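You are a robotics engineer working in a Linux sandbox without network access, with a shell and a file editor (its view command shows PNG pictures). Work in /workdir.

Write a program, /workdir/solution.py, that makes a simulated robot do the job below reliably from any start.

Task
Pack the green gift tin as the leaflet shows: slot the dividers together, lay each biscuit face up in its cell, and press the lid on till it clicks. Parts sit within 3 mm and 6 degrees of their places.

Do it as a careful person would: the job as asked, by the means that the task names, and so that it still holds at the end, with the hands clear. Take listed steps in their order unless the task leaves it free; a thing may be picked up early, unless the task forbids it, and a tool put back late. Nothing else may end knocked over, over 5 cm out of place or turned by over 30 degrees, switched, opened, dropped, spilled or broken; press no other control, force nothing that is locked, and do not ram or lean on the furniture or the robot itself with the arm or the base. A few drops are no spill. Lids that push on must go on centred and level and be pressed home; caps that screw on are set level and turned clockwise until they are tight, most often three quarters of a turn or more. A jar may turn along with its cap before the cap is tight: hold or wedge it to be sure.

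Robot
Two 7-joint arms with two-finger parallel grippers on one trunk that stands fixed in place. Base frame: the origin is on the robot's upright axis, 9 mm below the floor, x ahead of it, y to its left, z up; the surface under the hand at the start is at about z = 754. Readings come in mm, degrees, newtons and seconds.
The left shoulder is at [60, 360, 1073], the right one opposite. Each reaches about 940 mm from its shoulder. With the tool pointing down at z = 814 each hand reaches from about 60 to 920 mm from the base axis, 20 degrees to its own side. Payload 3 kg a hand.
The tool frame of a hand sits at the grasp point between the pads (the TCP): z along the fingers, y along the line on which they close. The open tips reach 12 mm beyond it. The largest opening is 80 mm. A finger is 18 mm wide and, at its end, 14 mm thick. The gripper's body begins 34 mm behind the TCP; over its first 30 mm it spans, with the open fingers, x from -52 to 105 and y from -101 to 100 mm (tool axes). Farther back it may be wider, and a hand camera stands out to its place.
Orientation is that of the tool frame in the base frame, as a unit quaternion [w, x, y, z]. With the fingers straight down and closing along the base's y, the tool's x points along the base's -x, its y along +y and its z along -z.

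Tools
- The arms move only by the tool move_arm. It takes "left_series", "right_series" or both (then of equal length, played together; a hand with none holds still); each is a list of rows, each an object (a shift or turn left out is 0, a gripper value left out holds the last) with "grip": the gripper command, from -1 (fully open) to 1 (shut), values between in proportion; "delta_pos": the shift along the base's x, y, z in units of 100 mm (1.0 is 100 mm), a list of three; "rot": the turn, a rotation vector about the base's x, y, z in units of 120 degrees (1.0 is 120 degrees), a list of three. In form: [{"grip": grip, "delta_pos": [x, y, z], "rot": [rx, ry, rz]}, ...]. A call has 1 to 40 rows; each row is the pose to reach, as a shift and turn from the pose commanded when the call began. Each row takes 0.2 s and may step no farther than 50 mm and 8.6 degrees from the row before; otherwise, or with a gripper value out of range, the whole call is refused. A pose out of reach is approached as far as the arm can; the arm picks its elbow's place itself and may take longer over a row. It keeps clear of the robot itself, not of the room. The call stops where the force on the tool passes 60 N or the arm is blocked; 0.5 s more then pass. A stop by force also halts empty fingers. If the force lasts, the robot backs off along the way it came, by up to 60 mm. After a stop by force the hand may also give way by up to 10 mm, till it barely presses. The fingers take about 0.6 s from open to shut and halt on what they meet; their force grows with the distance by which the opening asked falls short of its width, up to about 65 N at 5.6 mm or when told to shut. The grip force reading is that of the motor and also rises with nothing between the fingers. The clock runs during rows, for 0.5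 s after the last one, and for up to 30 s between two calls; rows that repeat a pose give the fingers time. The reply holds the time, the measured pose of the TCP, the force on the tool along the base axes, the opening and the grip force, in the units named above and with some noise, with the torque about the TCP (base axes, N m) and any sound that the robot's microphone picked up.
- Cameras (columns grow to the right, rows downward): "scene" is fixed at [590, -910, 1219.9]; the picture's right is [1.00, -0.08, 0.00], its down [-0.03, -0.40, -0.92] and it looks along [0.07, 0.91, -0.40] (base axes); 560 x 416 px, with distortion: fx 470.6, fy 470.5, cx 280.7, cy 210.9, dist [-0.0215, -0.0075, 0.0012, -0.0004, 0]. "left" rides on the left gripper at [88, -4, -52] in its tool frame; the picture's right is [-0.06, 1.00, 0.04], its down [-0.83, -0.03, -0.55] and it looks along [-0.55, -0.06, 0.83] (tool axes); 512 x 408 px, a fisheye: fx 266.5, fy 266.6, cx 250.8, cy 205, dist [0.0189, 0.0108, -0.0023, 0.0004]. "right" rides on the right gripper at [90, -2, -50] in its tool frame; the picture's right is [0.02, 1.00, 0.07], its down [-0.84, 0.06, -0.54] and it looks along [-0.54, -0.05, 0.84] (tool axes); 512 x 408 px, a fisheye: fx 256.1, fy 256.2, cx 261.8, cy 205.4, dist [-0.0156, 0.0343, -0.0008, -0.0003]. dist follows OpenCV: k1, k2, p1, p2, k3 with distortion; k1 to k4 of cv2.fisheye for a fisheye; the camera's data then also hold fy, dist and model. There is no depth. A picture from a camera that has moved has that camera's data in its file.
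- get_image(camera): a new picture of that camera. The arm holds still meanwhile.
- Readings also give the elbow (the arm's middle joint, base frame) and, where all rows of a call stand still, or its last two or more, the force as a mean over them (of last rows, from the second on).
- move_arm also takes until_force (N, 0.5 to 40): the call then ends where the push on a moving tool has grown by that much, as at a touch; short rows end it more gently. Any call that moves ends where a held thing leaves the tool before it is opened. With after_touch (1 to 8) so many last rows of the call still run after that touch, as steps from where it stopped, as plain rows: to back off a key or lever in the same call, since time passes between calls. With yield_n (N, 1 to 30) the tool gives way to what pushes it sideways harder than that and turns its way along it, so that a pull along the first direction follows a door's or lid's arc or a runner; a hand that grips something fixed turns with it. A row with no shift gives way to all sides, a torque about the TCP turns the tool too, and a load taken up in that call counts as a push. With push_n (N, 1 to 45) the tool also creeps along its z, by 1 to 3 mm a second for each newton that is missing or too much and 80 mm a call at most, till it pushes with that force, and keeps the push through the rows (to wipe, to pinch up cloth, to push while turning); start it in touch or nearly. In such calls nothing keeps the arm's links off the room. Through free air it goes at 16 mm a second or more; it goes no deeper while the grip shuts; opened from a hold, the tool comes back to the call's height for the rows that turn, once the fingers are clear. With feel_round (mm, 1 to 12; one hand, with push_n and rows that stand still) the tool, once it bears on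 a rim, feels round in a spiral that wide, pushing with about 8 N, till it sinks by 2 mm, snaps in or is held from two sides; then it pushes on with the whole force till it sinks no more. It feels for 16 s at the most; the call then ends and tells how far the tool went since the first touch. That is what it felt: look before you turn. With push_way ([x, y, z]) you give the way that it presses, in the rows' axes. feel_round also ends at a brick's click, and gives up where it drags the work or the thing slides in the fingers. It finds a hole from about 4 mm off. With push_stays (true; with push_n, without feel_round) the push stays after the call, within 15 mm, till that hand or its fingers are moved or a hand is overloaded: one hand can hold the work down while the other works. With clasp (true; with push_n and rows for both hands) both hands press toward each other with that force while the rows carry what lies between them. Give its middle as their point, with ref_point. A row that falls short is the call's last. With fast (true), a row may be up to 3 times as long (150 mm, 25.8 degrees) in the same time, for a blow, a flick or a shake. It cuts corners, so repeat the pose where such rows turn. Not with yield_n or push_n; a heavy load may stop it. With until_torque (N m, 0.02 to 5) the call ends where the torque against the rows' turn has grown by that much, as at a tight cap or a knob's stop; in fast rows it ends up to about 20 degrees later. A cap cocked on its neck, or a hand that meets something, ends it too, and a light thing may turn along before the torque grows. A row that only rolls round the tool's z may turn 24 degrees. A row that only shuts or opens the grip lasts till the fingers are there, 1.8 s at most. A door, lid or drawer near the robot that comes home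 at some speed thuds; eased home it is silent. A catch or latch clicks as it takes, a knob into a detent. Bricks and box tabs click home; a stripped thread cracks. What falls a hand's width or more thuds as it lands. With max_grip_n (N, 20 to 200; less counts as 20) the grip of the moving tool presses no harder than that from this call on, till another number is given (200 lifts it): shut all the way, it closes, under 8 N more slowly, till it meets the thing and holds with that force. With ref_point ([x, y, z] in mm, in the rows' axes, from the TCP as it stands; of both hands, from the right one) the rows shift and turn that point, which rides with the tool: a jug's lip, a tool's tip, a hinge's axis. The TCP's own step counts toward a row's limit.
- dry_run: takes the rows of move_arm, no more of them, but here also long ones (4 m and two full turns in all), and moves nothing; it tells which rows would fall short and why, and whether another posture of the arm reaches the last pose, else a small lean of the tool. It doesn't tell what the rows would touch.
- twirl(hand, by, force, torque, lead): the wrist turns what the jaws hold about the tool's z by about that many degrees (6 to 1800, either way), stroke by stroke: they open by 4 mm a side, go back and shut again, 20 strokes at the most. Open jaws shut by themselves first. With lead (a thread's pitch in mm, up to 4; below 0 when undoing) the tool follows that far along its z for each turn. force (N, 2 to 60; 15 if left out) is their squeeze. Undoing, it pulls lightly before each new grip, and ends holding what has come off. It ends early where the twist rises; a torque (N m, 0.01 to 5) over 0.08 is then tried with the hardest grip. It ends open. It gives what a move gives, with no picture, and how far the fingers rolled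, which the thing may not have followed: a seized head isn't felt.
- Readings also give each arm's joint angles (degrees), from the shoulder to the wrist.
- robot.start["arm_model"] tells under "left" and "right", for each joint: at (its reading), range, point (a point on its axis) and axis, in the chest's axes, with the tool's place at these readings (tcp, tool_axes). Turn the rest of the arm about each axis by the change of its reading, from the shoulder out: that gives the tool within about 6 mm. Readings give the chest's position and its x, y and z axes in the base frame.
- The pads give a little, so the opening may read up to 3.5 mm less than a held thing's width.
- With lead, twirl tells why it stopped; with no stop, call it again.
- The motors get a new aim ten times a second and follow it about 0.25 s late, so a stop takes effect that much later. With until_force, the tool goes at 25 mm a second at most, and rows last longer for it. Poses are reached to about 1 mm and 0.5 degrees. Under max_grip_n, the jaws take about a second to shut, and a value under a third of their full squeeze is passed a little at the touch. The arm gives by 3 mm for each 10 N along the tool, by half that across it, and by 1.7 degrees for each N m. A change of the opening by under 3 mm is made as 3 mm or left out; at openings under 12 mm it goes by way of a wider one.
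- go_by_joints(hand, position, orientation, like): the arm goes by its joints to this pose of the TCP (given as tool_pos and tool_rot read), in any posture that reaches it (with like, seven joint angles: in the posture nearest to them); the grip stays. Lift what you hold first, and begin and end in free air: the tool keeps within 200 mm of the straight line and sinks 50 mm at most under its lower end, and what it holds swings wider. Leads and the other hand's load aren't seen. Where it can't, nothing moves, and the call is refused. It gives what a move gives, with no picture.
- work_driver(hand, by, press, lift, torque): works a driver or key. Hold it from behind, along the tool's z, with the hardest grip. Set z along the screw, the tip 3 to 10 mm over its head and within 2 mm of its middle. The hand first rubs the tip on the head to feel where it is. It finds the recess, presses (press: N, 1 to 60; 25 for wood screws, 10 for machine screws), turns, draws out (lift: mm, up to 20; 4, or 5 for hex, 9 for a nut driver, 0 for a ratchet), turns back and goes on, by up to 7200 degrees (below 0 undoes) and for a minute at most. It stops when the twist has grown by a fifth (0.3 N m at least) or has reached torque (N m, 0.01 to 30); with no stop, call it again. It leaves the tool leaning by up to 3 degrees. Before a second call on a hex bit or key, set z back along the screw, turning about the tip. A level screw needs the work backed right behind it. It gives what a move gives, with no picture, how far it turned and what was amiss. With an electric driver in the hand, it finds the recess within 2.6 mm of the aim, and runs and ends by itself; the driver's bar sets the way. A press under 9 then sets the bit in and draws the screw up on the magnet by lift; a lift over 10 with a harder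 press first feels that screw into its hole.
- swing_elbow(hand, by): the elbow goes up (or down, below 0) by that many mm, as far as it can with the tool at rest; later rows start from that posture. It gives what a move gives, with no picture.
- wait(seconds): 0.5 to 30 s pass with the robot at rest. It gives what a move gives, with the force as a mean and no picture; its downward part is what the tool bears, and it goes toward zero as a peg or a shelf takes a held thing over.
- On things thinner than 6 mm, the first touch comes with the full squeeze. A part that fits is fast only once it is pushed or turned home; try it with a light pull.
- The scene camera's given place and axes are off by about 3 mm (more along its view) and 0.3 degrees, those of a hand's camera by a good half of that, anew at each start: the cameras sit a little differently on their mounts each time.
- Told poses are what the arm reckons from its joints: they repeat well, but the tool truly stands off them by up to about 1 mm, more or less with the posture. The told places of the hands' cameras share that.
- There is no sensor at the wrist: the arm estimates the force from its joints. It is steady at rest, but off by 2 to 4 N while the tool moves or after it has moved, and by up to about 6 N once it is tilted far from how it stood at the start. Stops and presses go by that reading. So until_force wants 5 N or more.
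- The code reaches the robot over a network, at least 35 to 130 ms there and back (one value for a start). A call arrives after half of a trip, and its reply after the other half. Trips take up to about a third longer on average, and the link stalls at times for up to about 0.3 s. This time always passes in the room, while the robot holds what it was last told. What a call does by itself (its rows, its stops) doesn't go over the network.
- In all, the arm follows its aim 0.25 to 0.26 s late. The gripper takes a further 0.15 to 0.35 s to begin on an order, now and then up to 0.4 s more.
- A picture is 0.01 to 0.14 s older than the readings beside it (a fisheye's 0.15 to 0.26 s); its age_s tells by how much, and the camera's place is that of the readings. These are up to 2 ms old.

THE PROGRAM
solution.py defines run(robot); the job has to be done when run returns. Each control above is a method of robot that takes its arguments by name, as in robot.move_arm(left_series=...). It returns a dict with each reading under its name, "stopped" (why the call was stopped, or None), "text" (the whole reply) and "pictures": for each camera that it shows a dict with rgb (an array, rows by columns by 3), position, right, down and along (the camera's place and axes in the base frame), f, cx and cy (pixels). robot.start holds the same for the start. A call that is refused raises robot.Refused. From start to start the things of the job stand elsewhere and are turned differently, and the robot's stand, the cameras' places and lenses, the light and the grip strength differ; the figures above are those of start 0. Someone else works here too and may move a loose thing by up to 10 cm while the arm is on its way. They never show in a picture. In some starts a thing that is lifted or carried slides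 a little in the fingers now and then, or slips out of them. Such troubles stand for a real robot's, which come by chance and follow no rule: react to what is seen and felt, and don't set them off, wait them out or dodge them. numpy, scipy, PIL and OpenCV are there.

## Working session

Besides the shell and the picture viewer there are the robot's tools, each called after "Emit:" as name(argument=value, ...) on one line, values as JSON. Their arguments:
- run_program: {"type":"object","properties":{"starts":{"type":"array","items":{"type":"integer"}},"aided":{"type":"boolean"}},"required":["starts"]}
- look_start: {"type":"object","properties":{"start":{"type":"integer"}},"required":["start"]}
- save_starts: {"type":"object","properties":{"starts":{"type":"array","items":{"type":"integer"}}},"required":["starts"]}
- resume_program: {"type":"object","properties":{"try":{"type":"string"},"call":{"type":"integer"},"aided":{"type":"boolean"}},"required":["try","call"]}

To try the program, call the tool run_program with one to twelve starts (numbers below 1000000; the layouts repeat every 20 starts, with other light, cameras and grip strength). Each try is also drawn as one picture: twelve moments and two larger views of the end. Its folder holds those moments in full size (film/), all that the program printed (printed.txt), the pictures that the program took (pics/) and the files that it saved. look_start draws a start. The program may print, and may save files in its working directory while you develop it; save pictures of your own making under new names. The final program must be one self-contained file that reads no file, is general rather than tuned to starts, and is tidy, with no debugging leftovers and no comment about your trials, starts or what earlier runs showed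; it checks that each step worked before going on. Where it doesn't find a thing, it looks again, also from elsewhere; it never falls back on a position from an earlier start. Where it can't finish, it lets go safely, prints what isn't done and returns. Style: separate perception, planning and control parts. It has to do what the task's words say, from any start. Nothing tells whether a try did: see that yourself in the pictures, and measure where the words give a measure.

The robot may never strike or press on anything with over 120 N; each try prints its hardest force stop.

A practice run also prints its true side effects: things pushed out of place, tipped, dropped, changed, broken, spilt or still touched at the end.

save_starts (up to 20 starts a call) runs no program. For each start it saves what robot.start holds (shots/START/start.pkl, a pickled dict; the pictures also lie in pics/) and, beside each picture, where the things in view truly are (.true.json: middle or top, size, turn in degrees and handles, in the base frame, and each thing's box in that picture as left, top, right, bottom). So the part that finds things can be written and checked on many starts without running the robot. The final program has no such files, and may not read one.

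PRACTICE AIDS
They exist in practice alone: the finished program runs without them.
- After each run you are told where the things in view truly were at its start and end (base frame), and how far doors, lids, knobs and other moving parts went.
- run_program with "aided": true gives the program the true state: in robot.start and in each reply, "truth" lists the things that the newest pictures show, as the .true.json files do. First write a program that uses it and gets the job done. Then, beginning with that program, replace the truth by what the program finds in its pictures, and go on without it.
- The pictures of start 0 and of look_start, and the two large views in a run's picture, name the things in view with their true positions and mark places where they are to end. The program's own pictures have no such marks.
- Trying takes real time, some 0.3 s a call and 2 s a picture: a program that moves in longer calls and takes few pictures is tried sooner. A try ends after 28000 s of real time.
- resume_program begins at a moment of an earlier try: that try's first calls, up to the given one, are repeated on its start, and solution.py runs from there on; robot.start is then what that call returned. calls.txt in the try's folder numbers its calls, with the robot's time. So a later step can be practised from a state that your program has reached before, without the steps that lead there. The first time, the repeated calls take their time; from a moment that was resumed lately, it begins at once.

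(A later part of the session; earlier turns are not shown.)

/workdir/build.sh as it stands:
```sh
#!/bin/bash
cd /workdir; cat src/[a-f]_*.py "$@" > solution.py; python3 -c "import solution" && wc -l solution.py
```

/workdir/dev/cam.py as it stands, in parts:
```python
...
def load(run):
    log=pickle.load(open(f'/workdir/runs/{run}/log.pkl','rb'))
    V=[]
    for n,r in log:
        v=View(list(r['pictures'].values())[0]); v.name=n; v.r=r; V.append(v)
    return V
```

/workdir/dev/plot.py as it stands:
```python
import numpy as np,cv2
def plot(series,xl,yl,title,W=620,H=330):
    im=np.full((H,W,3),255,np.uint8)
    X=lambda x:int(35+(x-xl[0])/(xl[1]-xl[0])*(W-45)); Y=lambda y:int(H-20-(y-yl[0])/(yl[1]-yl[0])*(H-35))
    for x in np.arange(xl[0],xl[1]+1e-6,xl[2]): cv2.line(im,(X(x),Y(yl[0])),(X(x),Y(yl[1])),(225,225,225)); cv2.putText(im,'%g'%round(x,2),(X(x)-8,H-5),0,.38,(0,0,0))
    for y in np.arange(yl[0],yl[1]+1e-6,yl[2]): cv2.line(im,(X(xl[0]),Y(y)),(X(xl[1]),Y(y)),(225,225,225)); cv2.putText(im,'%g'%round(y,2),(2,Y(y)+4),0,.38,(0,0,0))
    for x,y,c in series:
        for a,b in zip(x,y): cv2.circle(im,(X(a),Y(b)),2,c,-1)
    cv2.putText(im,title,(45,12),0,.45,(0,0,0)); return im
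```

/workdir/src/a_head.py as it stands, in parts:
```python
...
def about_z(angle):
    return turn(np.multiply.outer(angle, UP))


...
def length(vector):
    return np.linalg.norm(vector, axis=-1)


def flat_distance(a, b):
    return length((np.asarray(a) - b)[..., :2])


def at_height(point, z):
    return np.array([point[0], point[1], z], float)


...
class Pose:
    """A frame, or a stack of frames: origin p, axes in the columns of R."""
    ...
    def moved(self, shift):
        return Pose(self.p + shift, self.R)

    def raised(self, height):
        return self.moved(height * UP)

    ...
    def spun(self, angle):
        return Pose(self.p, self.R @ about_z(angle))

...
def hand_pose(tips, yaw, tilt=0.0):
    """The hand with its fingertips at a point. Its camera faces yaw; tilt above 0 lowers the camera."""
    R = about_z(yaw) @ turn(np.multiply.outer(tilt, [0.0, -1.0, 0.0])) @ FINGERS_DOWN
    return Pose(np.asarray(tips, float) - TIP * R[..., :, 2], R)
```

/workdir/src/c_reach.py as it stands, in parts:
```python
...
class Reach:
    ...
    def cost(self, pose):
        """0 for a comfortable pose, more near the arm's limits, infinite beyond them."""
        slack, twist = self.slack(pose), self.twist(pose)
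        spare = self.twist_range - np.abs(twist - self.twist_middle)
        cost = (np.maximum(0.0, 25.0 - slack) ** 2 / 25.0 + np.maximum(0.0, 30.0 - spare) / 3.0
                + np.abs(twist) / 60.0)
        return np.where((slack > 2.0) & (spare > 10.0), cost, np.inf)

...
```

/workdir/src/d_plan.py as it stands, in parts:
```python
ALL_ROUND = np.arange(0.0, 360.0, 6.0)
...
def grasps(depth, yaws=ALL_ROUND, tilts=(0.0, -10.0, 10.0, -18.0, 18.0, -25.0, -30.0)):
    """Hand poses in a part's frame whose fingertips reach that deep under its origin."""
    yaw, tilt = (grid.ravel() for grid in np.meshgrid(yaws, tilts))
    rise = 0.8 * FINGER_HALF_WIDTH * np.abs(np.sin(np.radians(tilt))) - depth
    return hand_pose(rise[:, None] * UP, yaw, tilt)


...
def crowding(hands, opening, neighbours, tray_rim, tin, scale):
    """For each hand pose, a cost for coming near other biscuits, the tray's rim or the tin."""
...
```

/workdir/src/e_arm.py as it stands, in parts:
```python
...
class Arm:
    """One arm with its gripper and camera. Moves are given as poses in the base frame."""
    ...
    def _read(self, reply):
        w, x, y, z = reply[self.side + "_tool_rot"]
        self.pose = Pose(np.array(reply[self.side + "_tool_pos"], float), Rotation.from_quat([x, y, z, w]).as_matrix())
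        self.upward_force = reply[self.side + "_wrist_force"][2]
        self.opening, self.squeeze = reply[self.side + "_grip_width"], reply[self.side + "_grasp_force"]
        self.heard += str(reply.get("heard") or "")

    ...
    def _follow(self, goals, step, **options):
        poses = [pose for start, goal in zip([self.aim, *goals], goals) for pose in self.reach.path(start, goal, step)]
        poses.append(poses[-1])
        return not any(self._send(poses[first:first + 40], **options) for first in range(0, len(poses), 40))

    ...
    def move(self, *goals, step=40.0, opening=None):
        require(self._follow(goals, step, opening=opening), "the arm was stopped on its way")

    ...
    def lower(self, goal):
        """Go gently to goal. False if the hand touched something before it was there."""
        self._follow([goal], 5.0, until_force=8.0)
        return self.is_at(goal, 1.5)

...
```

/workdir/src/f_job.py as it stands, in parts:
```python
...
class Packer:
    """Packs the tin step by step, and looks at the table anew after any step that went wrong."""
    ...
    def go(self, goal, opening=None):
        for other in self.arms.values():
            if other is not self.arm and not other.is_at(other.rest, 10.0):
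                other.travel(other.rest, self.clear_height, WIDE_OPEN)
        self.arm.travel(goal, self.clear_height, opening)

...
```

View /workdir/view/p.png

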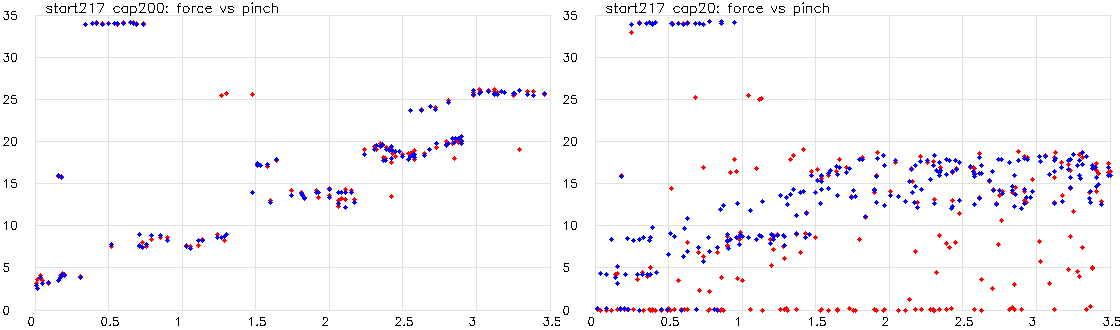

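```bash
cd /workdir && cat dev/ex13.py dev/g3.py; ls runs | tail -30; head -c 1500 runs/030_start217/printed.txt
```

```text
def run(robot):
    import pickle
    P=Packer(robot); A=P.arm=P.arms['right']; out=[]; rng=np.random.default_rng(2)
    P.go(hand_pose([660,-200,1070],0,-10)); T=robot.get_image(camera='right')['truth']
    B=sorted([t for t in T if 'bisc' in t['name']],key=lambda t:flat_distance(t['centre'],A.reach.shoulder))
    tin=[t for t in T+robot.start['truth'] if 'green gift' in t['name']][0]
    s=tin['size'][0]/194; w=45.5*s; P.table=tin['foot_top_z'][0]
    tinp=Pose(at_height(tin['centre'],tin['foot_top_z'][1]),about_z(tin['yaw']))
    for k,b in enumerate(B[0:7:2]):
        top=at_height(b['centre'],b['foot_top_z'][1])
        def now():
            t=min([t for t in REC.log[-1][2]['truth'] if 'bisc' in t['name']],key=lambda t:flat_distance(t['centre'],top)); return Pose(at_height(t['centre'],top[2]),about_z(t['yaw']))
        opt=grasps(11*s,np.arange(0,360,22.5),[0.])
        for _ in range(2):
            hs=now()*opt
            c=A.reach.cost(hs.raised(20))+crowding(hs,w+9,[at_height(o['centre'],o['foot_top_z'][1]) for o in B if o is not b],np.zeros((0,3)),tinp,s)
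            g=opt[c.argmin()]
            P.go((now()*g).raised(32),w+9); top=now().p
        h=now()*g; A.move(h.raised(18)); A.lower(h)
        if k==0:
            A.open_to(w-1.9); place=Pose(tinp.p+(TIN_FLOOR+BISCUIT_HEIGHT-TIN_HEIGHT)*s*UP-[30,30,0],now().R); opt=grasps(11*s,np.arange(0,360,22.5),[0.]); hs=place*opt
            h=hs[A.reach.cost(hs).argmin()]; P.go(h.raised(20)); A.lower(h.raised(1)); A.open_to(w+9)
        else: A.open_to(w-9); A.open_to(w+9)
    P.go(A.rest); A=P.arm=P.arms['left']; top=place.p; P.go(hand_pose(top+200*UP,0)); robot.get_image(camera='left')
    top=now().p; g=opt[A.reach.cost(now()*opt).argmin()]; P.go((now()*g).raised(6),w+12)
    for n in range(360):
        cap=(20,200,20)[n%3]; pinch=rng.uniform(0,3.5); o0=w+rng.uniform(6,16) if cap==20 else 80
        q=now(); h=Pose((q.p+top)/2,q.R)*g.raised(2)
        A._send([A.aim],o0,max_grip_n=200); A.move(h.raised(5)); o=A.opening; t0=REC.log[-1][2]['time_s']; A.heard=''
        st=A._send([h],w-pinch,max_grip_n=cap); t1=REC.log[-1][2]['time_s']; a=(A.opening,A.squeeze)
        r=robot.wait(seconds=0.5)
        out.append((cap,round(pinch,2),round(o-w,1),round(t1-t0,1),*a,r['left_grip_width'],r['left_grasp_force'],st,round(w,2),o0-w,A.heard or r.get('heard')))
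    A.open_to(w+9)
    pickle.dump(out,open('out.pkl','wb'))
_s=Arm._send
def _send(self,*a,**k):
    try: return _s(self,*a,**k)
    except Trouble: return 'left'
Arm._send=_send
import pickle,sys,glob,numpy as np; sys.path.insert(0,'dev')
from plot import *; from sheet import sheet
ims=[]
for f in sorted(glob.glob(f'runs/{sys.argv[1]}_*/out.pkl')):
    o=pickle.load(open(f,'rb')); n=f[9:17]
    for cap in (200,20):
        q=[x for x in o if x[0]==cap]
        ims.append(plot([([x[1] for x in q],[min(30+(x[k]-30)/8,x[k]) for x in q],c) for k,c in ((5,(255,0,0)),(7,(0,0,255)))],(0,3.5,.5),(0,35,5),n+' cap%d: force vs pinch'%cap,560,330))
sheet(ims,'view/p.png',2)
021_start116
021_start200
021_start212
022_start212
022_start6
023_start102
023_start107
023_start109
023_start112
023_start209
023_start212
023_start301
023_start312
023_start314
024_start200
024_start205
024_start212
024_start217
024_start218
024_start219
025_start112
026_start112
027_start112
028_start112
028_start119
028_start217
029_start112
029_start217
030_start112
030_start217
```

```bash
cd /workdir && cat src/c_reach.py src/d_plan.py; cat dev/rec.py; cat dev/ex11.py
```

```text
# ---------------------------------------------------------------------------------------------
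# Planning
# ---------------------------------------------------------------------------------------------

class Reach:
    """What an arm can reach and how it gives under load, from the robot's own arm model."""

    def __init__(self, start, side):
        model = start["arm_model"][side]
        shoulder, elbow, wrist = np.array(model["point"])[[1, 3, 5]]
        hand = np.array(model["tcp"]) - wrist
        along = hand @ model["axis"][6]
        self.shoulder = np.array(start["chest position"]) + shoulder
        self.span = length(elbow - shoulder) + length(wrist - elbow)
        self.hand_length, self.hand_offset = abs(along), np.sqrt(hand @ hand - along ** 2)
        low, high = sorted(-np.sign(along) * np.array(model["range"][6]))
        self.twist_middle, self.twist_range = (low + high) / 2, (high - low) / 2

    def slack(self, pose):
        """How far the arm is from being fully stretched."""
        along = pose.R[..., :, 2]
        flange = pose.p - self.hand_length * along - self.shoulder
        axial = np.sum(flange * along, -1)
        radial = np.sqrt(np.maximum(np.sum(flange ** 2, -1) - axial ** 2, 0.0))
        return self.span - np.hypot(axial, radial - self.hand_offset)

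    def twist(self, pose):
        """The wrist's turn from the posture with the camera on the shoulder's side."""
        home = np.einsum("...i,...ij->...j", self.shoulder - pose.p, pose.R)
        return wrap(bearing(home), around=self.twist_middle)

    def yaw(self, pose):
        """The hand's yaw, counted the way round that the wrist can go."""
        return wrap(pose.yaw, around=self.twist(pose) + bearing(pose.p - self.shoulder))

    def cost(self, pose):
        """0 for a comfortable pose, more near the arm's limits, infinite beyond them."""
        slack, twist = self.slack(pose), self.twist(pose)
        spare = self.twist_range - np.abs(twist - self.twist_middle)
        cost = (np.maximum(0.0, 25.0 - slack) ** 2 / 25.0 + np.maximum(0.0, 30.0 - spare) / 3.0
                + np.abs(twist) / 60.0)
        return np.where((slack > 2.0) & (spare > 10.0), cost, np.inf)

    def drawn_in(self, pose, slack):
        """The pose, shifted toward the shoulder as far as it takes to leave that much slack."""
        for _ in range(6):
            lack = slack - self.slack(pose)
            if lack > 0:
                pose = pose.moved(lack * heading(bearing(self.shoulder - pose.p)))
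        return pose

    def give(self, pose):
        """Shift and turn of the tool for each mm that an upward force lifts it off its aim."""
        arm = pose.p - self.shoulder
        outward, radius = heading(bearing(arm)), length(arm[:2])
        return UP - 0.65 * arm[2] / radius * outward, np.degrees(1.1 / radius) * np.cross(outward, UP)

    def path(self, start, goal, step):
        """Poses from start to goal, at most step apart, that ease in and out and stay in reach."""
        spin = self.yaw(goal) - self.yaw(start)
        swing = rotvec_of(about_z(-spin) @ goal.R @ start.R.T)
        slack = min(self.slack(start), self.slack(goal), 15.0) - 1.0
        count = int(np.ceil(1.3 * max(length(goal.p - start.p) / step, (abs(spin) + length(swing)) / 8.0, 0.1)))
        while True:
            shares = np.arange(1, count + 1) / count
            shares -= 0.3 * np.sin(2 * np.pi * shares) / (2 * np.pi)
            poses = [self.drawn_in(Pose(start.p + t * (goal.p - start.p),
                                        about_z(t * spin) @ turn(t * swing) @ start.R), slack) for t in shares]
            if length(np.diff([start.p] + [pose.p for pose in poses], axis=0)).max() < 48.0:
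                return poses
            count += 2


ALL_ROUND = np.arange(0.0, 360.0, 6.0)


def card_seat(tin, scale, number):
    """Cards 0 and 1 stand along the tin with their slots up, cards 2 and 3 across them."""
    place = [0.0, CELL_PITCH * (number % 2 - 0.5), TIN_FLOOR + CARD_HEIGHT - TIN_HEIGHT]
    return tin.spun(-90.0 * (number // 2)).along(scale * np.array(place))


def biscuit_seat(tin, scale, cell):
    return tin.along(scale * np.array([*CELL_PITCH * np.array(cell), TIN_FLOOR + BISCUIT_HEIGHT - TIN_HEIGHT]))


def misplacement(biscuit, seat):
    """The shift and the turn that would bring a biscuit to its seat."""
    return at_height(seat.p - biscuit.pose.p, 0.0), wrap(seat.yaw - biscuit.pose.yaw, SYMMETRY[biscuit.kind])


def plan_look(reach, camera, target, distance, yaws, slant):
    """A hand pose that sees target from a distance, slant degrees off straight down, or more if reach demands."""
    yaw, extra = (grid.ravel() for grid in np.meshgrid(yaws, np.arange(0.0, 38.0 - slant, 4.0)))
    axes = hand_pose(target, yaw, slant + extra - CLEAR_SLANT).R
    hands = Pose(target - axes @ (camera + distance * CLEAR_SIGHT), axes)
    costs = np.minimum(reach.cost(hands) + extra / 4.0, 1000.0 - reach.slack(hands) + 5 * np.abs(reach.twist(hands)))
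    return reach.drawn_in(hands[costs.argmin()], 10.0)


def grasps(depth, yaws=ALL_ROUND, tilts=(0.0, -10.0, 10.0, -18.0, 18.0, -25.0, -30.0)):
    """Hand poses in a part's frame whose fingertips reach that deep under its origin."""
    yaw, tilt = (grid.ravel() for grid in np.meshgrid(yaws, tilts))
    rise = 0.8 * FINGER_HALF_WIDTH * np.abs(np.sin(np.radians(tilt))) - depth
    return hand_pose(rise[:, None] * UP, yaw, tilt)


def edge_grasps(depth):
    return grasps(depth, (0.0, 180.0), (0.0, -8.0, 8.0, -16.0, 16.0))


@dataclass
class Carry:
    """A way to bring a part to its seat: the arm, its grasp, and how the part is turned on the seat."""
    cost: float
    side: str
    grasp: Pose
    spin: float


def plan_carry(reaches, side_at_work, part, seat, symmetry, options, costs=0.0):
    """The easiest carry with one of the grasps in options; its cost is infinite if there is none."""
    carries = []
    for side, reach in reaches.items():
        fetching = (part * options).raised(20.0)
        so_far = costs + 2.0 * (side != side_at_work) + options.lean / 3.0 + reach.cost(fetching)
        for spin in np.arange(0.0, 360.0, symmetry):
            placing = (seat.spun(spin) * options).raised(30.0)
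            total = so_far + reach.cost(placing) + np.abs(reach.yaw(placing) - reach.yaw(fetching)) / 100.0
            carries.append(Carry(total.min(), side, options[total.argmin()], spin))
    return min(carries, key=lambda carry: carry.cost)


def crowding(hands, opening, neighbours, tray_rim, tin, scale):
    """For each hand pose, a cost for coming near other biscuits, the tray's rim or the tin."""
    fingers = [[x, side * (opening / 2 + y), TIP] for x in (-FINGER_HALF_WIDTH, 0.0, FINGER_HALF_WIDTH)
               for y in (0.0, FINGER_THICKNESS / 2, FINGER_THICKNESS) for side in (1, -1)]
    points = hands.apply(np.vstack([fingers, GRIPPER_BODY]))
    gaps = [np.maximum(outside_square(points, tin, (TIN_HALF + 2) * scale), points[..., 2] - tin.p[2])]
    gaps += [np.maximum(flat_distance(points, top) - BISCUIT_RADIUS * scale, points[..., 2] - top[2])
             for top in neighbours]
    to_rim = flat_distance(points[:, :len(fingers), None], tray_rim).min((1, 2), initial=np.inf)
    return np.maximum(0.0, 7.0 - np.min(gaps, (0, 2))) ** 2 / 2 + np.clip(7.0 - to_rim, 0.0, 3.0) * 2


def delivering(hand, held, goal):
    """The hand, turned about the upright and shifted so that what it holds lies at goal."""
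    axes = about_z(goal.yaw - held.yaw) @ hand.R
    return Pose(goal.p - axes @ (hand.inverse() * held).p, axes)


def lowest_tip(hand, opening):
    corners = [[x * FINGER_HALF_WIDTH, y * (opening / 2 + FINGER_THICKNESS), TIP] for x in (1, -1) for y in (1, -1)]
    return hand.apply(corners)[:, 2].min()


def plan_pull(tin, scale, needs, keep_off):
    """The shortest shift of the tin that gives each (reach, slack) of needs and clears each (point, gap)."""
    shifts = np.multiply.outer(np.arange(0.0, 170.0, 5.0), heading(np.arange(150.0, 211.0, 5.0))).reshape(-1, 3)
    costs = length(shifts) - shifts[:, 0]
    for reach, slack in needs:
        costs += 10.0 * np.maximum(0.0, slack - reach.slack(hand_pose(tin.p + shifts, 0.0)))
    intrusions = [gap - outside_square(point - share * shifts, tin, TIN_HALF * scale)
                  for point, gap in keep_off for share in (0.25, 0.5, 0.75, 1.0)]
    return shifts[np.argmin(costs + 3.0 * np.max(intrusions, 0, initial=0.0))]


# ---- development recorder (not part of the final program)
import pickle as _pickle, sys as _sys, time as _time
_run = run
class _Rec:
    def __init__(s, robot):
        s._r = robot; s.start = robot.start; s.Refused = robot.Refused; s.log = [('start', {}, robot.start, '')]; s.truth = {}
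    def __getattr__(s, n):
        f = getattr(s._r, n)
        def call(**kw):
            fr = _sys._getframe(1); names = []
            while fr and fr.f_code.co_name not in ('run', 'attempt'): names.append(fr.f_code.co_name); fr = fr.f_back
            r = f(**kw); s.log.append((n, kw, r, '<'.join(names)))
            if r.get('stopped') or r.get('heard') or 'out of reach' in r.get('text', ''):
                note('!!', '<'.join(names[1:]), r.get('stopped'), r.get('heard'), [str(r[k])[:120] for k in r if 'reach' in k])
            return r
        return call
NOTES = []
def note(*a):
    NOTES.append('[%d] ' % (len(REC.log) - 1) + ' '.join(str(np.round(x, 2)) if isinstance(x, (float, np.ndarray, np.floating)) else str(x) for x in a))
def _true(name, p):
    c = [t for t in REC.log[-1][2].get('truth') or [] if name in t['name']]
    return min(c, key=lambda t: length(t['centre'] - p)) if c else None
def _after(cls, name):
    def deco(g):
        f = getattr(cls, name)
        def w(self, *a, **k):
            r = f(self, *a, **k); g(self, r, *a, **k); return r
        setattr(cls, name, w)
    return deco
@_after(Packer, 'attempt')
def _(s, r, name, step): note('STEP', name, r, 't', [l[2]['time_s'] for l in REC.log if 'time_s' in l[2]][-1])
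@_after(Packer, 'find_tin')
def _(s, r):
    t = _true('green gift', s.tin.p); note('tin', s.tin.p, s.tin.yaw, round(s.scale, 4), s.table, t and (t['centre'], t['yaw'], round(t['size'][0] / 194, 3), t['foot_top_z']))
@_after(Packer, 'prepare')
def _(s, r): note('prepared', s.tin.p, s.tin.yaw, len(s.cards), len(s.biscuits), len(s.tray_rim))
@_after(Packer, 'find_biscuits')
def _(s, r, near): note('biscuits', [(b.kind[0], *np.round(b.pose.p - s.table * UP).astype(int).tolist(), int(b.pose.lean)) for b in s.biscuits])
@_after(Packer, 'is_seated')
def _(s, r, card, n): note('seated', r, card and (card_seat(s.tin, s.scale, n).inverse() * card).apply(np.array([[93., 0, 0], [-93, 0, 0]])).ravel())
@_after(Packer, 'inspect_cells')
def _(s, r):
    o = []
    for c, b in s.in_cells.items():
        d, a = misplacement(b, biscuit_seat(s.tin, s.scale, c)); o.append('%s%.1f/%.0f' % (b.kind[0], length(d), a))
        t, T = _true('biscuit', b.pose.p), _true('green gift', s.tin.p)
        if t and T:
            psi = wrap(T['yaw'], 90, s.tin.yaw); o[-1] += '(%.1f/%.0f)' % (flat_distance(t['centre'], biscuit_seat(Pose(np.array(T['centre']), about_z(psi)), T['size'][0] / 194, c).p), wrap(psi - t['yaw'], SYMMETRY[b.kind]))
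    note('cells', *o)
@_after(Packer, 'view_lid')
def _(s, r, g): note('lid', *([r.pose.p - s.tin.p, wrap(r.pose.yaw - s.tin.yaw, 90), r.pose.lean, r.support] if r else [None]))
@_after(Arm, 'press')
def _(s, r, line, *a):
    L = []
    for l in REC.log[-2::-1]:
        if not l[3].startswith('_send<press'): break
        L.append('%.1f:%.0f' % (l[2][s.side + '_tool_pos'][2] - line.p[2], l[2][s.side + '_wrist_force'][2]))
    note('press', s.pose.p - line.p, *L[::-1])
@_after(Arm, 'cradle')
def _(s, r, w): note('cradle', s.side, s.opening - w, s.squeeze, 'lean', s.pose.lean)
@_after(Arm, 'clamp')
def _(s, r, *a): note('clamp', s.side, s.opening, 'lean', s.pose.lean)
@_after(Arm, 'rub')
def _(s, r, *a): note('RUB', *a)
def run(robot):
    global REC
    REC = _Rec(robot); t = _time.process_time()
    try: _run(REC)
    finally:
        note('cpu', _time.process_time() - t)
        _pickle.dump(REC.log, open('rec.pkl', 'wb'))
        open('notes.txt', 'w').write('\n'.join(NOTES) + '\n')

def run(robot):
    import pickle
    P=Packer(robot); A=P.arm=P.arms['right']; out=[]; rng=np.random.default_rng(int(robot.start['left_tool_pos'][0]*10))
    P.go(hand_pose([660,-200,1070],0,-10)); T=robot.get_image(camera='right')['truth']
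    B=sorted([t for t in T if 'bisc' in t['name']],key=lambda t:flat_distance(t['centre'],A.reach.shoulder))
    tin=[t for t in T+robot.start['truth'] if 'green gift' in t['name']][0]
    s=tin['size'][0]/194; w=45.5*s; P.table=tin['foot_top_z'][0]
    tinp=Pose(at_height(tin['centre'],tin['foot_top_z'][1]),about_z(tin['yaw']))
    modes=[('free',2.3),('cap',2.5),('cap',3.7),('cap',45)]*2
    n=int(rng.integers(8))
    for k,b in enumerate(B):
      try:
        top=at_height(b['centre'],b['foot_top_z'][1])
        opt=grasps(11*s,ALL_ROUND,[(0.,-10.,-18.)[k%3]])
        hs=Pose(top,np.eye(3))*opt
        c=A.reach.cost(hs.raised(20))+crowding(hs,w+14,[at_height(o['centre'],o['foot_top_z'][1]) for o in B if o is not b],np.zeros((0,3)),tinp,s)
        if not np.isfinite(c.min()): continue
        g=opt[c.argmin()]
        P.go((Pose(top,np.eye(3))*g).raised(32),w+9)
        def now(): return at_height(min([t for t in REC.log[-1][2]['truth'] if 'bisc' in t['name']],key=lambda t:flat_distance(t['centre'],top))['centre'],top[2])
        robot.get_image(camera='right')
        if flat_distance(now(),top)>35: continue
        top=now(); h=Pose(top,np.eye(3))*g
        A.move(h.raised(18))
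        if not A.lower(h): continue
        A.heard=''
        for rep in range(24):
            cond,pinch=modes[n%8]; n+=1
            so=rng.uniform(2.5,10)
            A._send([(Pose(now(),about_z(rng.uniform(-4,4)))*g)]*2,w+so,max_grip_n=200); so2=A.opening-w
            ask=max(0,w-pinch+rng.uniform(-1,1)*(.3 if cond=='free' else .55)) if pinch<9 else 0.; mx=20 if 'cap' in cond else 200
            A._send([A.aim]*3,ask,max_grip_n=mx)
            out.append((k,rep,cond,pinch,round(A.opening-w,1),A.squeeze,A.heard,round(float(g.lean)),len(REC.log)-1,round(w-ask,2),round(so,2),round(so2,1)))
            if A.heard: break
            A._send([A.aim]*2,w+14,max_grip_n=200)
        A._send([A.aim]*2,w+9)
      except Trouble as e: print(e)
    pickle.dump(out,open('out.pkl','wb'))
_s=Arm._send
def _send(self,*a,**k):
    try: return _s(self,*a,**k)
    except Trouble: return 'left'
Arm._send=_send
```

```bash
cd /workdir && python3 - <<'E'
import pickle,glob
for f in sorted(glob.glob('runs/0(29|30)*/out.pkl'.replace('(29|30)','[23][90]'))):
    o=pickle.load(open(f,'rb')); print(f,len(o))
    if len(o[0])<10: continue
    q=sorted([x for x in o if x[0]==200 and x[1]<1.8],key=lambda x:x[1])
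    print(' '.join('%.2f:%.1f/%.0f>%.1f/%.0f'%(x[1],x[4]-x[9],x[5],x[6]-x[9],x[7]) for x in q))
E
ls runs/030_start112; cat runs/030_start112/printed.txt | head
```

```text
runs/030_start217/out.pkl 360
0.01:0.5/3>0.5/3 0.02:0.5/4>0.5/3 0.04:0.5/4>0.5/4 0.05:0.5/4>0.5/3 0.09:0.5/3>0.5/3 0.16:-0.2/16>-0.2/16 0.16:0.5/4>0.5/4 0.17:0.5/4>0.5/4 0.18:0.5/4>0.5/4 0.18:-0.2/16>-0.2/16 0.19:0.5/4>0.5/4 0.20:0.1/4>0.1/4 0.31:0.1/4>0.1/4 0.34:-1.0/61>-1.0/61 0.39:-1.0/62>-1.0/62 0.42:-1.0/63>-1.0/62 0.46:-1.0/62>-1.0/61 0.50:-1.0/62>-1.0/62 0.50:-1.0/62>-1.0/62 0.52:0.1/8>0.1/8 0.54:-1.0/62>-1.0/62 0.56:-1.0/61>-1.0/62 0.60:-1.0/63>-1.0/62 0.65:-1.0/62>-1.0/63 0.67:-1.0/63>-1.0/62 0.69:-1.0/62>-1.0/61 0.71:0.1/8>0.1/8 0.71:0.1/8>0.1/9 0.73:0.1/8>0.1/7 0.74:-1.0/62>-1.0/61 0.76:0.1/8>0.1/8 0.79:0.1/8>0.1/9 0.85:0.1/9>0.1/9 0.90:0.1/9>0.1/8 1.03:0.1/8>0.1/8 1.06:0.1/8>0.1/7 1.11:0.1/8>0.1/8 1.14:0.1/8>0.1/8 1.24:0.1/9>0.1/9 1.27:-0.2/25>0.1/9 1.29:0.1/8>0.1/9 1.30:-0.2/26>0.1/9 1.48:-0.2/26>-0.2/14 1.51:-0.2/17>-0.2/17 1.51:-0.2/17>-0.2/17 1.53:-0.2/17>-0.2/17 1.58:-0.2/17>-0.2/17 1.60:-0.2/13>-0.2/13 1.64:-0.2/18>-0.2/18 1.64:-0.2/18>-0.2/18 1.74:-0.2/14>-0.2/14
calls.txt
film
film.png
notes.txt
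pics
printed.txt
rec.pkl
solution.py
Traceback (most recent call last):
  File "solution.py", line 1411, in run
    try: _run(REC)
         ~~~~^^^^^
  File "solution.py", line 1328, in run
    top=now().p; g=opt[A.reach.cost(now()*opt).argmin()]; P.go((now()*g).raised(6),w+12)
```

```bash
cd /workdir && cat > dev/ex14.py <<'E'

def run(robot):
    import pickle
    P=Packer(robot); A=P.arm=P.arms['right']; out=[]; rng=np.random.default_rng(int(robot.start['left_tool_pos'][0]*10))
    P.go(hand_pose([660,-200,1070],0,-10)); T=robot.get_image(camera='right')['truth']
    B=sorted([t for t in T if 'bisc' in t['name']],key=lambda t:flat_distance(t['centre'],A.reach.shoulder))
    tin=[t for t in T+robot.start['truth'] if 'green gift' in t['name']][0]
    s=tin['size'][0]/194; w=45.5*s; P.table=tin['foot_top_z'][0]
    tinp=Pose(at_height(tin['centre'],tin['foot_top_z'][1]),about_z(tin['yaw']))
    G=lambda o:{'grip':float(1-2*o/80)}
    for k,b in enumerate(B):
      try:
        top=at_height(b['centre'],b['foot_top_z'][1])
        opt=grasps(11*s,ALL_ROUND,[(0.,-10.,-18.)[k%3]])
        hs=Pose(top,np.eye(3))*opt
        c=A.reach.cost(hs.raised(20))+crowding(hs,w+10,[at_height(o['centre'],o['foot_top_z'][1]) for o in B if o is not b],np.zeros((0,3)),tinp,s)
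        if not np.isfinite(c.min()): continue
        g=opt[c.argmin()]
        P.go((Pose(top,np.eye(3))*g).raised(32),w+9)
        def tr(): return min([t for t in REC.log[-1][2]['truth'] if 'bisc' in t['name']],key=lambda t:length(t['centre']-A.pose.p))
        def now(): return at_height(tr()['centre'],top[2])
        robot.get_image(camera='right')
        if flat_distance(now(),top)>35: continue
        top=now(); h=Pose(top,np.eye(3))*g
        A.move(h.raised(18))
        if not A.lower(h): continue
        A.heard=''
        for rep in range(4):
            h=Pose(now()+[*rng.normal(0,.5,2),0],about_z(rng.uniform(-8,8)))*g
            A._send([h]*2,w+9,max_grip_n=200)
            ask=w+1.2+rng.uniform(0,.2); seq=[]
            for i in range(20):
                r=robot.move_arm(right_series=[G(ask+4),G(ask)]); A._read(r)
                seq.append((round(w-ask,2),round(A.opening-w,1),A.squeeze))
                if A.squeeze>1.5 or A.heard: break
                ask-=0.2
            res=None
            if not A.heard:
                t0=tr(); p0=A.pose.p
                A._follow([h.raised(80),h.raised(80).moved([-60,150,0]).spun(30),h.raised(80),h.raised(15)],40.)
                t1=tr(); res=(np.round(np.array(t1['centre'])-t0['centre']-(A.pose.p-p0),1).tolist(),round(t1['yaw']-t0['yaw'],1),A.squeeze, round(t1['foot_top_z'][1]-t1['foot_top_z'][0],1))
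                A.lower(h)
            out.append((k,rep,seq,A.heard,res,len(REC.log)-1))
            if A.heard or abs(res[0][2])>8: break
            A._send([A.aim]*2,w+9,max_grip_n=200)
        A._send([A.aim]*2,w+9)
      except Trouble as e: print(e)
      pickle.dump(out,open('out.pkl','wb'))
_s=Arm._send
def _send(self,*a,**k):
    try: return _s(self,*a,**k)
    except Trouble: return 'left'
Arm._send=_send
E
./build.sh dev/ex14.py dev/rec.py
```

```text
1428 solution.py
```

Emit:
run_program(starts=[112,212,217,200,102], aided=true)

```text
start 112: the program ran to its end; ended at 326 s after 214 calls; force stops 0; side effects: linzer chocolate broken; linzer chocolate broken; linzer chocolate broken; linzer chocolate broken; linzer apricot broken; linzer apricot broken; picture: runs/031_start112/film.png
truly, at the start (base frame, mm): green gift tin middle [698.0, 232.0, 756.0], turned -101.0 degrees; card divider middle [441.0, 521.0, 757.0], turned 88.0 degrees; card divider middle [472.0, 519.0, 757.0], turned 88.0 degrees; card divider middle [504.0, 518.0, 757.0], turned 88.0 degrees; card divider middle [535.0, 517.0, 757.0], turned 88.0 degrees; chocolate sandwich biscuit middle [594.0, -53.0, 748.0], turned -111.0 degrees; chocolate sandwich biscuit middle [564.0, -153.0, 748.0], turned 99.0 degrees; chocolate sandwich biscuit middle [668.0, -226.0, 748.0], turned 59.0 degrees; chocolate sandwich biscuit middle [762.0, -121.0, 748.0], turned -16.0 degrees; apricot sandwich biscuit middle [597.0, -198.0, 748.0], turned 151.0 degrees; apricot sandwich biscuit middle [740.0, -38.0, 748.0], turned 77.0 degrees; apricot sandwich biscuit middle [679.0, -152.0, 748.0], turned 173.0 degrees; apricot sandwich biscuit middle [744.0, -209.0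, 748.0], turned -156.0 degrees; raspberry sandwich biscuit middle [653.0, -61.0, 748.0], turned 80.0 degrees; gift tin lid middle [660.0, 513.0, 767.0], turned 88.0 degrees; small baking tray middle [669.0, -128.0, 743.0], turned -89.0 degrees
truly, at the end (base frame, mm): green gift tin middle [698.0, 232.0, 756.0], turned -101.0 degrees; card divider middle [441.0, 521.0, 757.0], turned 88.0 degrees; card divider middle [472.0, 519.0, 757.0], turned 88.0 degrees; card divider middle [504.0, 518.0, 757.0], turned 88.0 degrees; card divider middle [535.0, 517.0, 757.0], turned 88.0 degrees; chocolate sandwich biscuit middle [-10154.0, 14213.0, -60001.0], turned -111.0 degrees; chocolate sandwich biscuit middle [-10273.0, 15206.0, -60001.0], turned 98.0 degrees; chocolate sandwich biscuit middle [669.0, -227.0, 748.0], turned 59.0 degrees; chocolate sandwich biscuit middle [763.0, -120.0, 748.0], turned -17.0 degrees; apricot sandwich biscuit middle [-10630.0, 18185.0, -60001.0], turned 151.0 degrees; apricot sandwich biscuit middle [741.0, -39.0, 748.0], turned 78.0 degrees; apricot sandwich biscuit middle [679.0, -151.0, 748.0], turned 173.0 degrees; apricot sandwich biscuit middle [745.0, -208.0, 748.0], turned -156.0 degrees; raspberry sandwich biscuit middle [652.0, -60.0, 748.0], turned 80.0 degrees; gift tin lid middle [660.0, 513.0, 767.0], turned 88.0 degrees; small baking tray middle [670.0, -129.0, 743.0], turned -89.0 degrees

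start 212: the program ran to its end; ended at 366 s after 233 calls; force stops 0; side effects: linzer chocolate broken; linzer chocolate broken; linzer chocolate broken; linzer apricot broken; linzer apricot broken; linzer apricot broken; picture: runs/031_start212/film.png
truly, at the start (base frame, mm): green gift tin middle [698.0, 232.0, 756.0], turned -101.0 degrees; card divider middle [441.0, 521.0, 757.0], turned 88.0 degrees; card divider middle [472.0, 519.0, 757.0], turned 88.0 degrees; card divider middle [504.0, 518.0, 757.0], turned 88.0 degrees; card divider middle [535.0, 517.0, 757.0], turned 88.0 degrees; chocolate sandwich biscuit middle [594.0, -53.0, 748.0], turned -111.0 degrees; chocolate sandwich biscuit middle [564.0, -153.0, 748.0], turned 99.0 degrees; chocolate sandwich biscuit middle [668.0, -226.0, 748.0], turned 59.0 degrees; chocolate sandwich biscuit middle [762.0, -121.0, 748.0], turned -16.0 degrees; apricot sandwich biscuit middle [597.0, -198.0, 748.0], turned 151.0 degrees; apricot sandwich biscuit middle [740.0, -38.0, 748.0], turned 77.0 degrees; apricot sandwich biscuit middle [679.0, -152.0, 748.0], turned 173.0 degrees; apricot sandwich biscuit middle [744.0, -209.0, 748.0], turned -156.0 degrees; raspberry sandwich biscuit middle [653.0, -61.0, 748.0], turned 80.0 degrees; gift tin lid middle [660.0, 513.0, 767.0], turned 88.0 degrees; small baking tray middle [669.0, -128.0, 743.0], turned -89.0 degrees
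truly, at the end (base frame, mm): green gift tin middle [698.0, 232.0, 756.0], turned -101.0 degrees; card divider middle [441.0, 521.0, 757.0], turned 88.0 degrees; card divider middle [472.0, 519.0, 757.0], turned 88.0 degrees; card divider middle [504.0, 518.0, 757.0], turned 88.0 degrees; card divider middle [535.0, 517.0, 757.0], turned 88.0 degrees; chocolate sandwich biscuit middle [572.0, -108.0, 748.0], turned -111.0 degrees; chocolate sandwich biscuit middle [-10273.0, 15206.0, -60001.0], turned 99.0 degrees; chocolate sandwich biscuit middle [-10392.0, 16199.0, -60001.0], turned 58.0 degrees; chocolate sandwich biscuit middle [764.0, -118.0, 748.0], turned -16.0 degrees; apricot sandwich biscuit middle [-10630.0, 18185.0, -60001.0], turned 151.0 degrees; apricot sandwich biscuit middle [743.0, -34.0, 748.0], turned 77.0 degrees; apricot sandwich biscuit middle [680.0, -146.0, 748.0], turned 173.0 degrees; apricot sandwich biscuit middle [745.0, -207.0, 748.0], turned -157.0 degrees; raspberry sandwich biscuit middle [654.0, -58.0, 748.0], turned 79.0 degrees; gift tin lid middle [660.0, 513.0, 767.0], turned 88.0 degrees; small baking tray middle [672.0, -122.0, 743.0], turned -90.0 degrees

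start 217: the program ran to its end; ended at 201 s after 135 calls; force stops 0; side effects: linzer chocolate broken; linzer chocolate broken; linzer apricot broken; linzer apricot broken; linzer apricot broken; linzer apricot broken; picture: runs/031_start217/film.png
truly, at the start (base frame, mm): green gift tin middle [714.0, 161.0, 772.0], turned -89.0 degrees; card divider middle [466.0, 421.0, 773.0], turned 87.0 degrees; card divider middle [498.0, 420.0, 773.0], turned 87.0 degrees; card divider middle [531.0, 418.0, 773.0], turned 88.0 degrees; card divider middle [563.0, 417.0, 773.0], turned 87.0 degrees; chocolate sandwich biscuit middle [707.0, -111.0, 765.0], turned 13.0 degrees; chocolate sandwich biscuit middle [528.0, -127.0, 765.0], turned -137.0 degrees; chocolate sandwich biscuit middle [638.0, -241.0, 765.0], turned -73.0 degrees; chocolate sandwich biscuit middle [712.0, -198.0, 765.0], turned -60.0 degrees; apricot sandwich biscuit middle [541.0, -221.0, 764.0], turned -25.0 degrees; apricot sandwich biscuit middle [629.0, -68.0, 764.0], turned 179.0 degrees; apricot sandwich biscuit middle [615.0, -140.0, 764.0], turned 22.0 degrees; apricot sandwich biscuit middle [704.0, -45.0, 764.0], turned -56.0 degrees; raspberry sandwich biscuit middle [528.0, -39.0, 764.0], turned -14.0 degrees; gift tin lid middle [717.0, 480.0, 783.0], turned 117.0 degrees; divider board middle [622.0, 415.0, 759.0], turned -93.0 degrees
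truly, at the end (base frame, mm): green gift tin middle [714.0, 161.0, 772.0], turned -89.0 degrees; card divider middle [466.0, 421.0, 773.0], turned 87.0 degrees; card divider middle [498.0, 420.0, 773.0], turned 87.0 degrees; card divider middle [531.0, 418.0, 773.0], turned 88.0 degrees; card divider middle [563.0, 417.0, 773.0], turned 87.0 degrees; chocolate sandwich biscuit middle [707.0, -111.0, 765.0], turned 13.0 degrees; chocolate sandwich biscuit middle [533.0, -97.0, 765.0], turned -136.0 degrees; chocolate sandwich biscuit middle [638.0, -241.0, 765.0], turned -73.0 degrees; chocolate sandwich biscuit middle [712.0, -198.0, 765.0], turned -60.0 degrees; apricot sandwich biscuit middle [-8938.0, 19107.0, -59985.0], turned -25.0 degrees; apricot sandwich biscuit middle [-8966.0, 20106.0, -59985.0], turned 179.0 degrees; apricot sandwich biscuit middle [-8993.0, 21106.0, -59985.0], turned 22.0 degrees; apricot sandwich biscuit middle [704.0, -46.0, 764.0], turned -56.0 degrees; raspberry sandwich biscuit middle [529.0, -38.0, 764.0], turned -14.0 degrees; gift tin lid middle [717.0, 480.0, 783.0], turned 117.0 degrees; small baking tray middle [630.0, -132.0, 759.0], turned -88.0 degrees

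start 200: the program crashed; ended at 244 s after 159 calls; force stops 0; side effects: linzer chocolate broken; linzer chocolate broken; linzer chocolate broken; linzer apricot broken; linzer apricot broken; picture: runs/031_start200/film.png
truly, at the start (base frame, mm): green gift tin middle [783.0, 23.0, 774.0], turned -88.0 degrees; card divider middle [614.0, 252.0, 775.0], turned 103.0 degrees; card divider middle [646.0, 259.0, 775.0], turned 103.0 degrees; card divider middle [679.0, 267.0, 775.0], turned 103.0 degrees; card divider middle [711.0, 274.0, 775.0], turned 103.0 degrees; chocolate sandwich biscuit middle [641.0, -197.0, 766.0], turned 61.0 degrees; chocolate sandwich biscuit middle [638.0, -264.0, 766.0], turned -69.0 degrees; chocolate sandwich biscuit middle [714.0, -372.0, 766.0], turned 116.0 degrees; chocolate sandwich biscuit middle [813.0, -310.0, 766.0], turned 54.0 degrees; apricot sandwich biscuit middle [634.0, -359.0, 766.0], turned 69.0 degrees; apricot sandwich biscuit middle [723.0, -189.0, 766.0], turned 69.0 degrees; apricot sandwich biscuit middle [701.0, -294.0, 766.0], turned -163.0 degrees; apricot sandwich biscuit middle [826.0, -386.0, 766.0], turned -161.0 degrees; raspberry sandwich biscuit middle [816.0, -182.0, 766.0], turned -39.0 degrees; gift tin lid middle [844.0, 407.0, 783.0], turned 151.0 degrees; divider board middle [768.0, 288.0, 761.0], turned -77.0 degrees
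truly, at the end (base frame, mm): green gift tin middle [783.0, 23.0, 774.0], turned -88.0 degrees; card divider middle [614.0, 252.0, 775.0], turned 103.0 degrees; card divider middle [646.0, 259.0, 775.0], turned 103.0 degrees; card divider middle [679.0, 267.0, 775.0], turned 103.0 degrees; card divider middle [711.0, 274.0, 775.0], turned 103.0 degrees; chocolate sandwich biscuit middle [-8375.0, 15163.0, -59983.0], turned 62.0 degrees; chocolate sandwich biscuit middle [-8380.0, 16163.0, -59983.0], turned -69.0 degrees; chocolate sandwich biscuit middle [715.0, -374.0, 766.0], turned 116.0 degrees; chocolate sandwich biscuit middle [813.0, -310.0, 766.0], turned 54.0 degrees; apricot sandwich biscuit middle [-8393.0, 19163.0, -59983.0], turned 69.0 degrees; apricot sandwich biscuit middle [723.0, -189.0, 766.0], turned 69.0 degrees; apricot sandwich biscuit middle [701.0, -296.0, 766.0], turned -163.0 degrees; apricot sandwich biscuit middle [826.0, -386.0, 766.0], turned -161.0 degrees; raspberry sandwich biscuit middle [816.0, -182.0, 766.0], turned -39.0 degrees; gift tin lid middle [844.0, 407.0, 783.0], turned 151.0 degrees; small baking tray middle [724.0, -285.0, 760.0], turned -90.0 degrees
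Traceback (most recent call last):
  File "solution.py", line 1424, in run
    try: _run(REC)
         ~~~~^^^^^
  File "solution.py", line 1332, in run
    A._send([h]*2,w+9,max_grip_n=200)
    ~~~~~~~^^^^^^^^^^^^^^^^^^^^^^^^^^
  File "solution.py", line 1353, in _send
    try: return _s(self,*a,**k)
                ~~^^^^^^^^^^^^^
  File "solution.py", line 806, in _send
    reply = self.robot.move_arm(**{self.side + "_series": rows}, **options)
  File "solution.py", line 1368, in call
    r = f(**kw); s.log.append((n, kw, r, '<'.join(names)))
Refused: row 1 steps farther than a row can; nothing moved

start 102: the program crashed; ended at 347 s after 205 calls; force stops 0; side effects: linzer chocolate broken; picture: runs/031_start102/film.png
truly, at the start (base frame, mm): green gift tin middle [608.0, 166.0, 763.0], turned -36.0 degrees; card divider middle [482.0, 454.0, 764.0], turned 89.0 degrees; card divider middle [515.0, 453.0, 764.0], turned 89.0 degrees; card divider middle [548.0, 452.0, 764.0], turned 89.0 degrees; card divider middle [581.0, 451.0, 764.0], turned 89.0 degrees; chocolate sandwich biscuit middle [506.0, -91.0, 755.0], turned 104.0 degrees; chocolate sandwich biscuit middle [494.0, -200.0, 755.0], turned -70.0 degrees; chocolate sandwich biscuit middle [596.0, -264.0, 755.0], turned 155.0 degrees; chocolate sandwich biscuit middle [707.0, -231.0, 755.0], turned 145.0 degrees; apricot sandwich biscuit middle [516.0, -257.0, 755.0], turned 82.0 degrees; apricot sandwich biscuit middle [608.0, -140.0, 755.0], turned 135.0 degrees; apricot sandwich biscuit middle [616.0, -207.0, 755.0], turned -52.0 degrees; apricot sandwich biscuit middle [671.0, -285.0, 755.0], turned -73.0 degrees; raspberry sandwich biscuit middle [703.0, -148.0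, 755.0], turned -72.0 degrees; gift tin lid middle [781.0, 520.0, 771.0], turned -125.0 degrees; divider board middle [640.0, 450.0, 750.0], turned -91.0 degrees
truly, at the end (base frame, mm): green gift tin middle [608.0, 166.0, 763.0], turned -36.0 degrees; card divider middle [482.0, 454.0, 764.0], turned 89.0 degrees; card divider middle [515.0, 453.0, 764.0], turned 89.0 degrees; card divider middle [548.0, 452.0, 764.0], turned 89.0 degrees; card divider middle [581.0, 451.0, 764.0], turned 89.0 degrees; chocolate sandwich biscuit middle [506.0, -91.0, 755.0], turned 104.0 degrees; chocolate sandwich biscuit middle [-8085.0, 16507.0, -59994.0], turned -69.0 degrees; chocolate sandwich biscuit middle [596.0, -266.0, 755.0], turned 146.0 degrees; chocolate sandwich biscuit middle [707.0, -231.0, 755.0], turned 145.0 degrees; apricot sandwich biscuit middle [517.0, -257.0, 755.0], turned 82.0 degrees; apricot sandwich biscuit middle [609.0, -143.0, 755.0], turned 134.0 degrees; apricot sandwich biscuit middle [618.0, -210.0, 755.0], turned -51.0 degrees; apricot sandwich biscuit middle [671.0, -286.0, 755.0], turned -73.0 degrees; raspberry sandwich biscuit middle [704.0, -148.0, 755.0], turned -72.0 degrees; gift tin lid middle [781.0, 520.0, 771.0], turned -125.0 degrees; small baking tray middle [607.0, -203.0, 749.0], turned -96.0 degrees
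Traceback (most recent call last):
  File "solution.py", line 1424, in run
    try: _run(REC)
         ~~~~^^^^^
  File "solution.py", line 1332, in run
    A._send([h]*2,w+9,max_grip_n=200)
    ~~~~~~~^^^^^^^^^^^^^^^^^^^^^^^^^^
  File "solution.py", line 1353, in _send
    try: return _s(self,*a,**k)
                ~~^^^^^^^^^^^^^
  File "solution.py", line 806, in _send
    reply = self.robot.move_arm(**{self.side + "_series": rows}, **options)
  File "solution.py", line 1368, in call
    r = f(**kw); s.log.append((n, kw, r, '<'.join(names)))
Refused: row 1 steps farther than a row can; nothing moved
```

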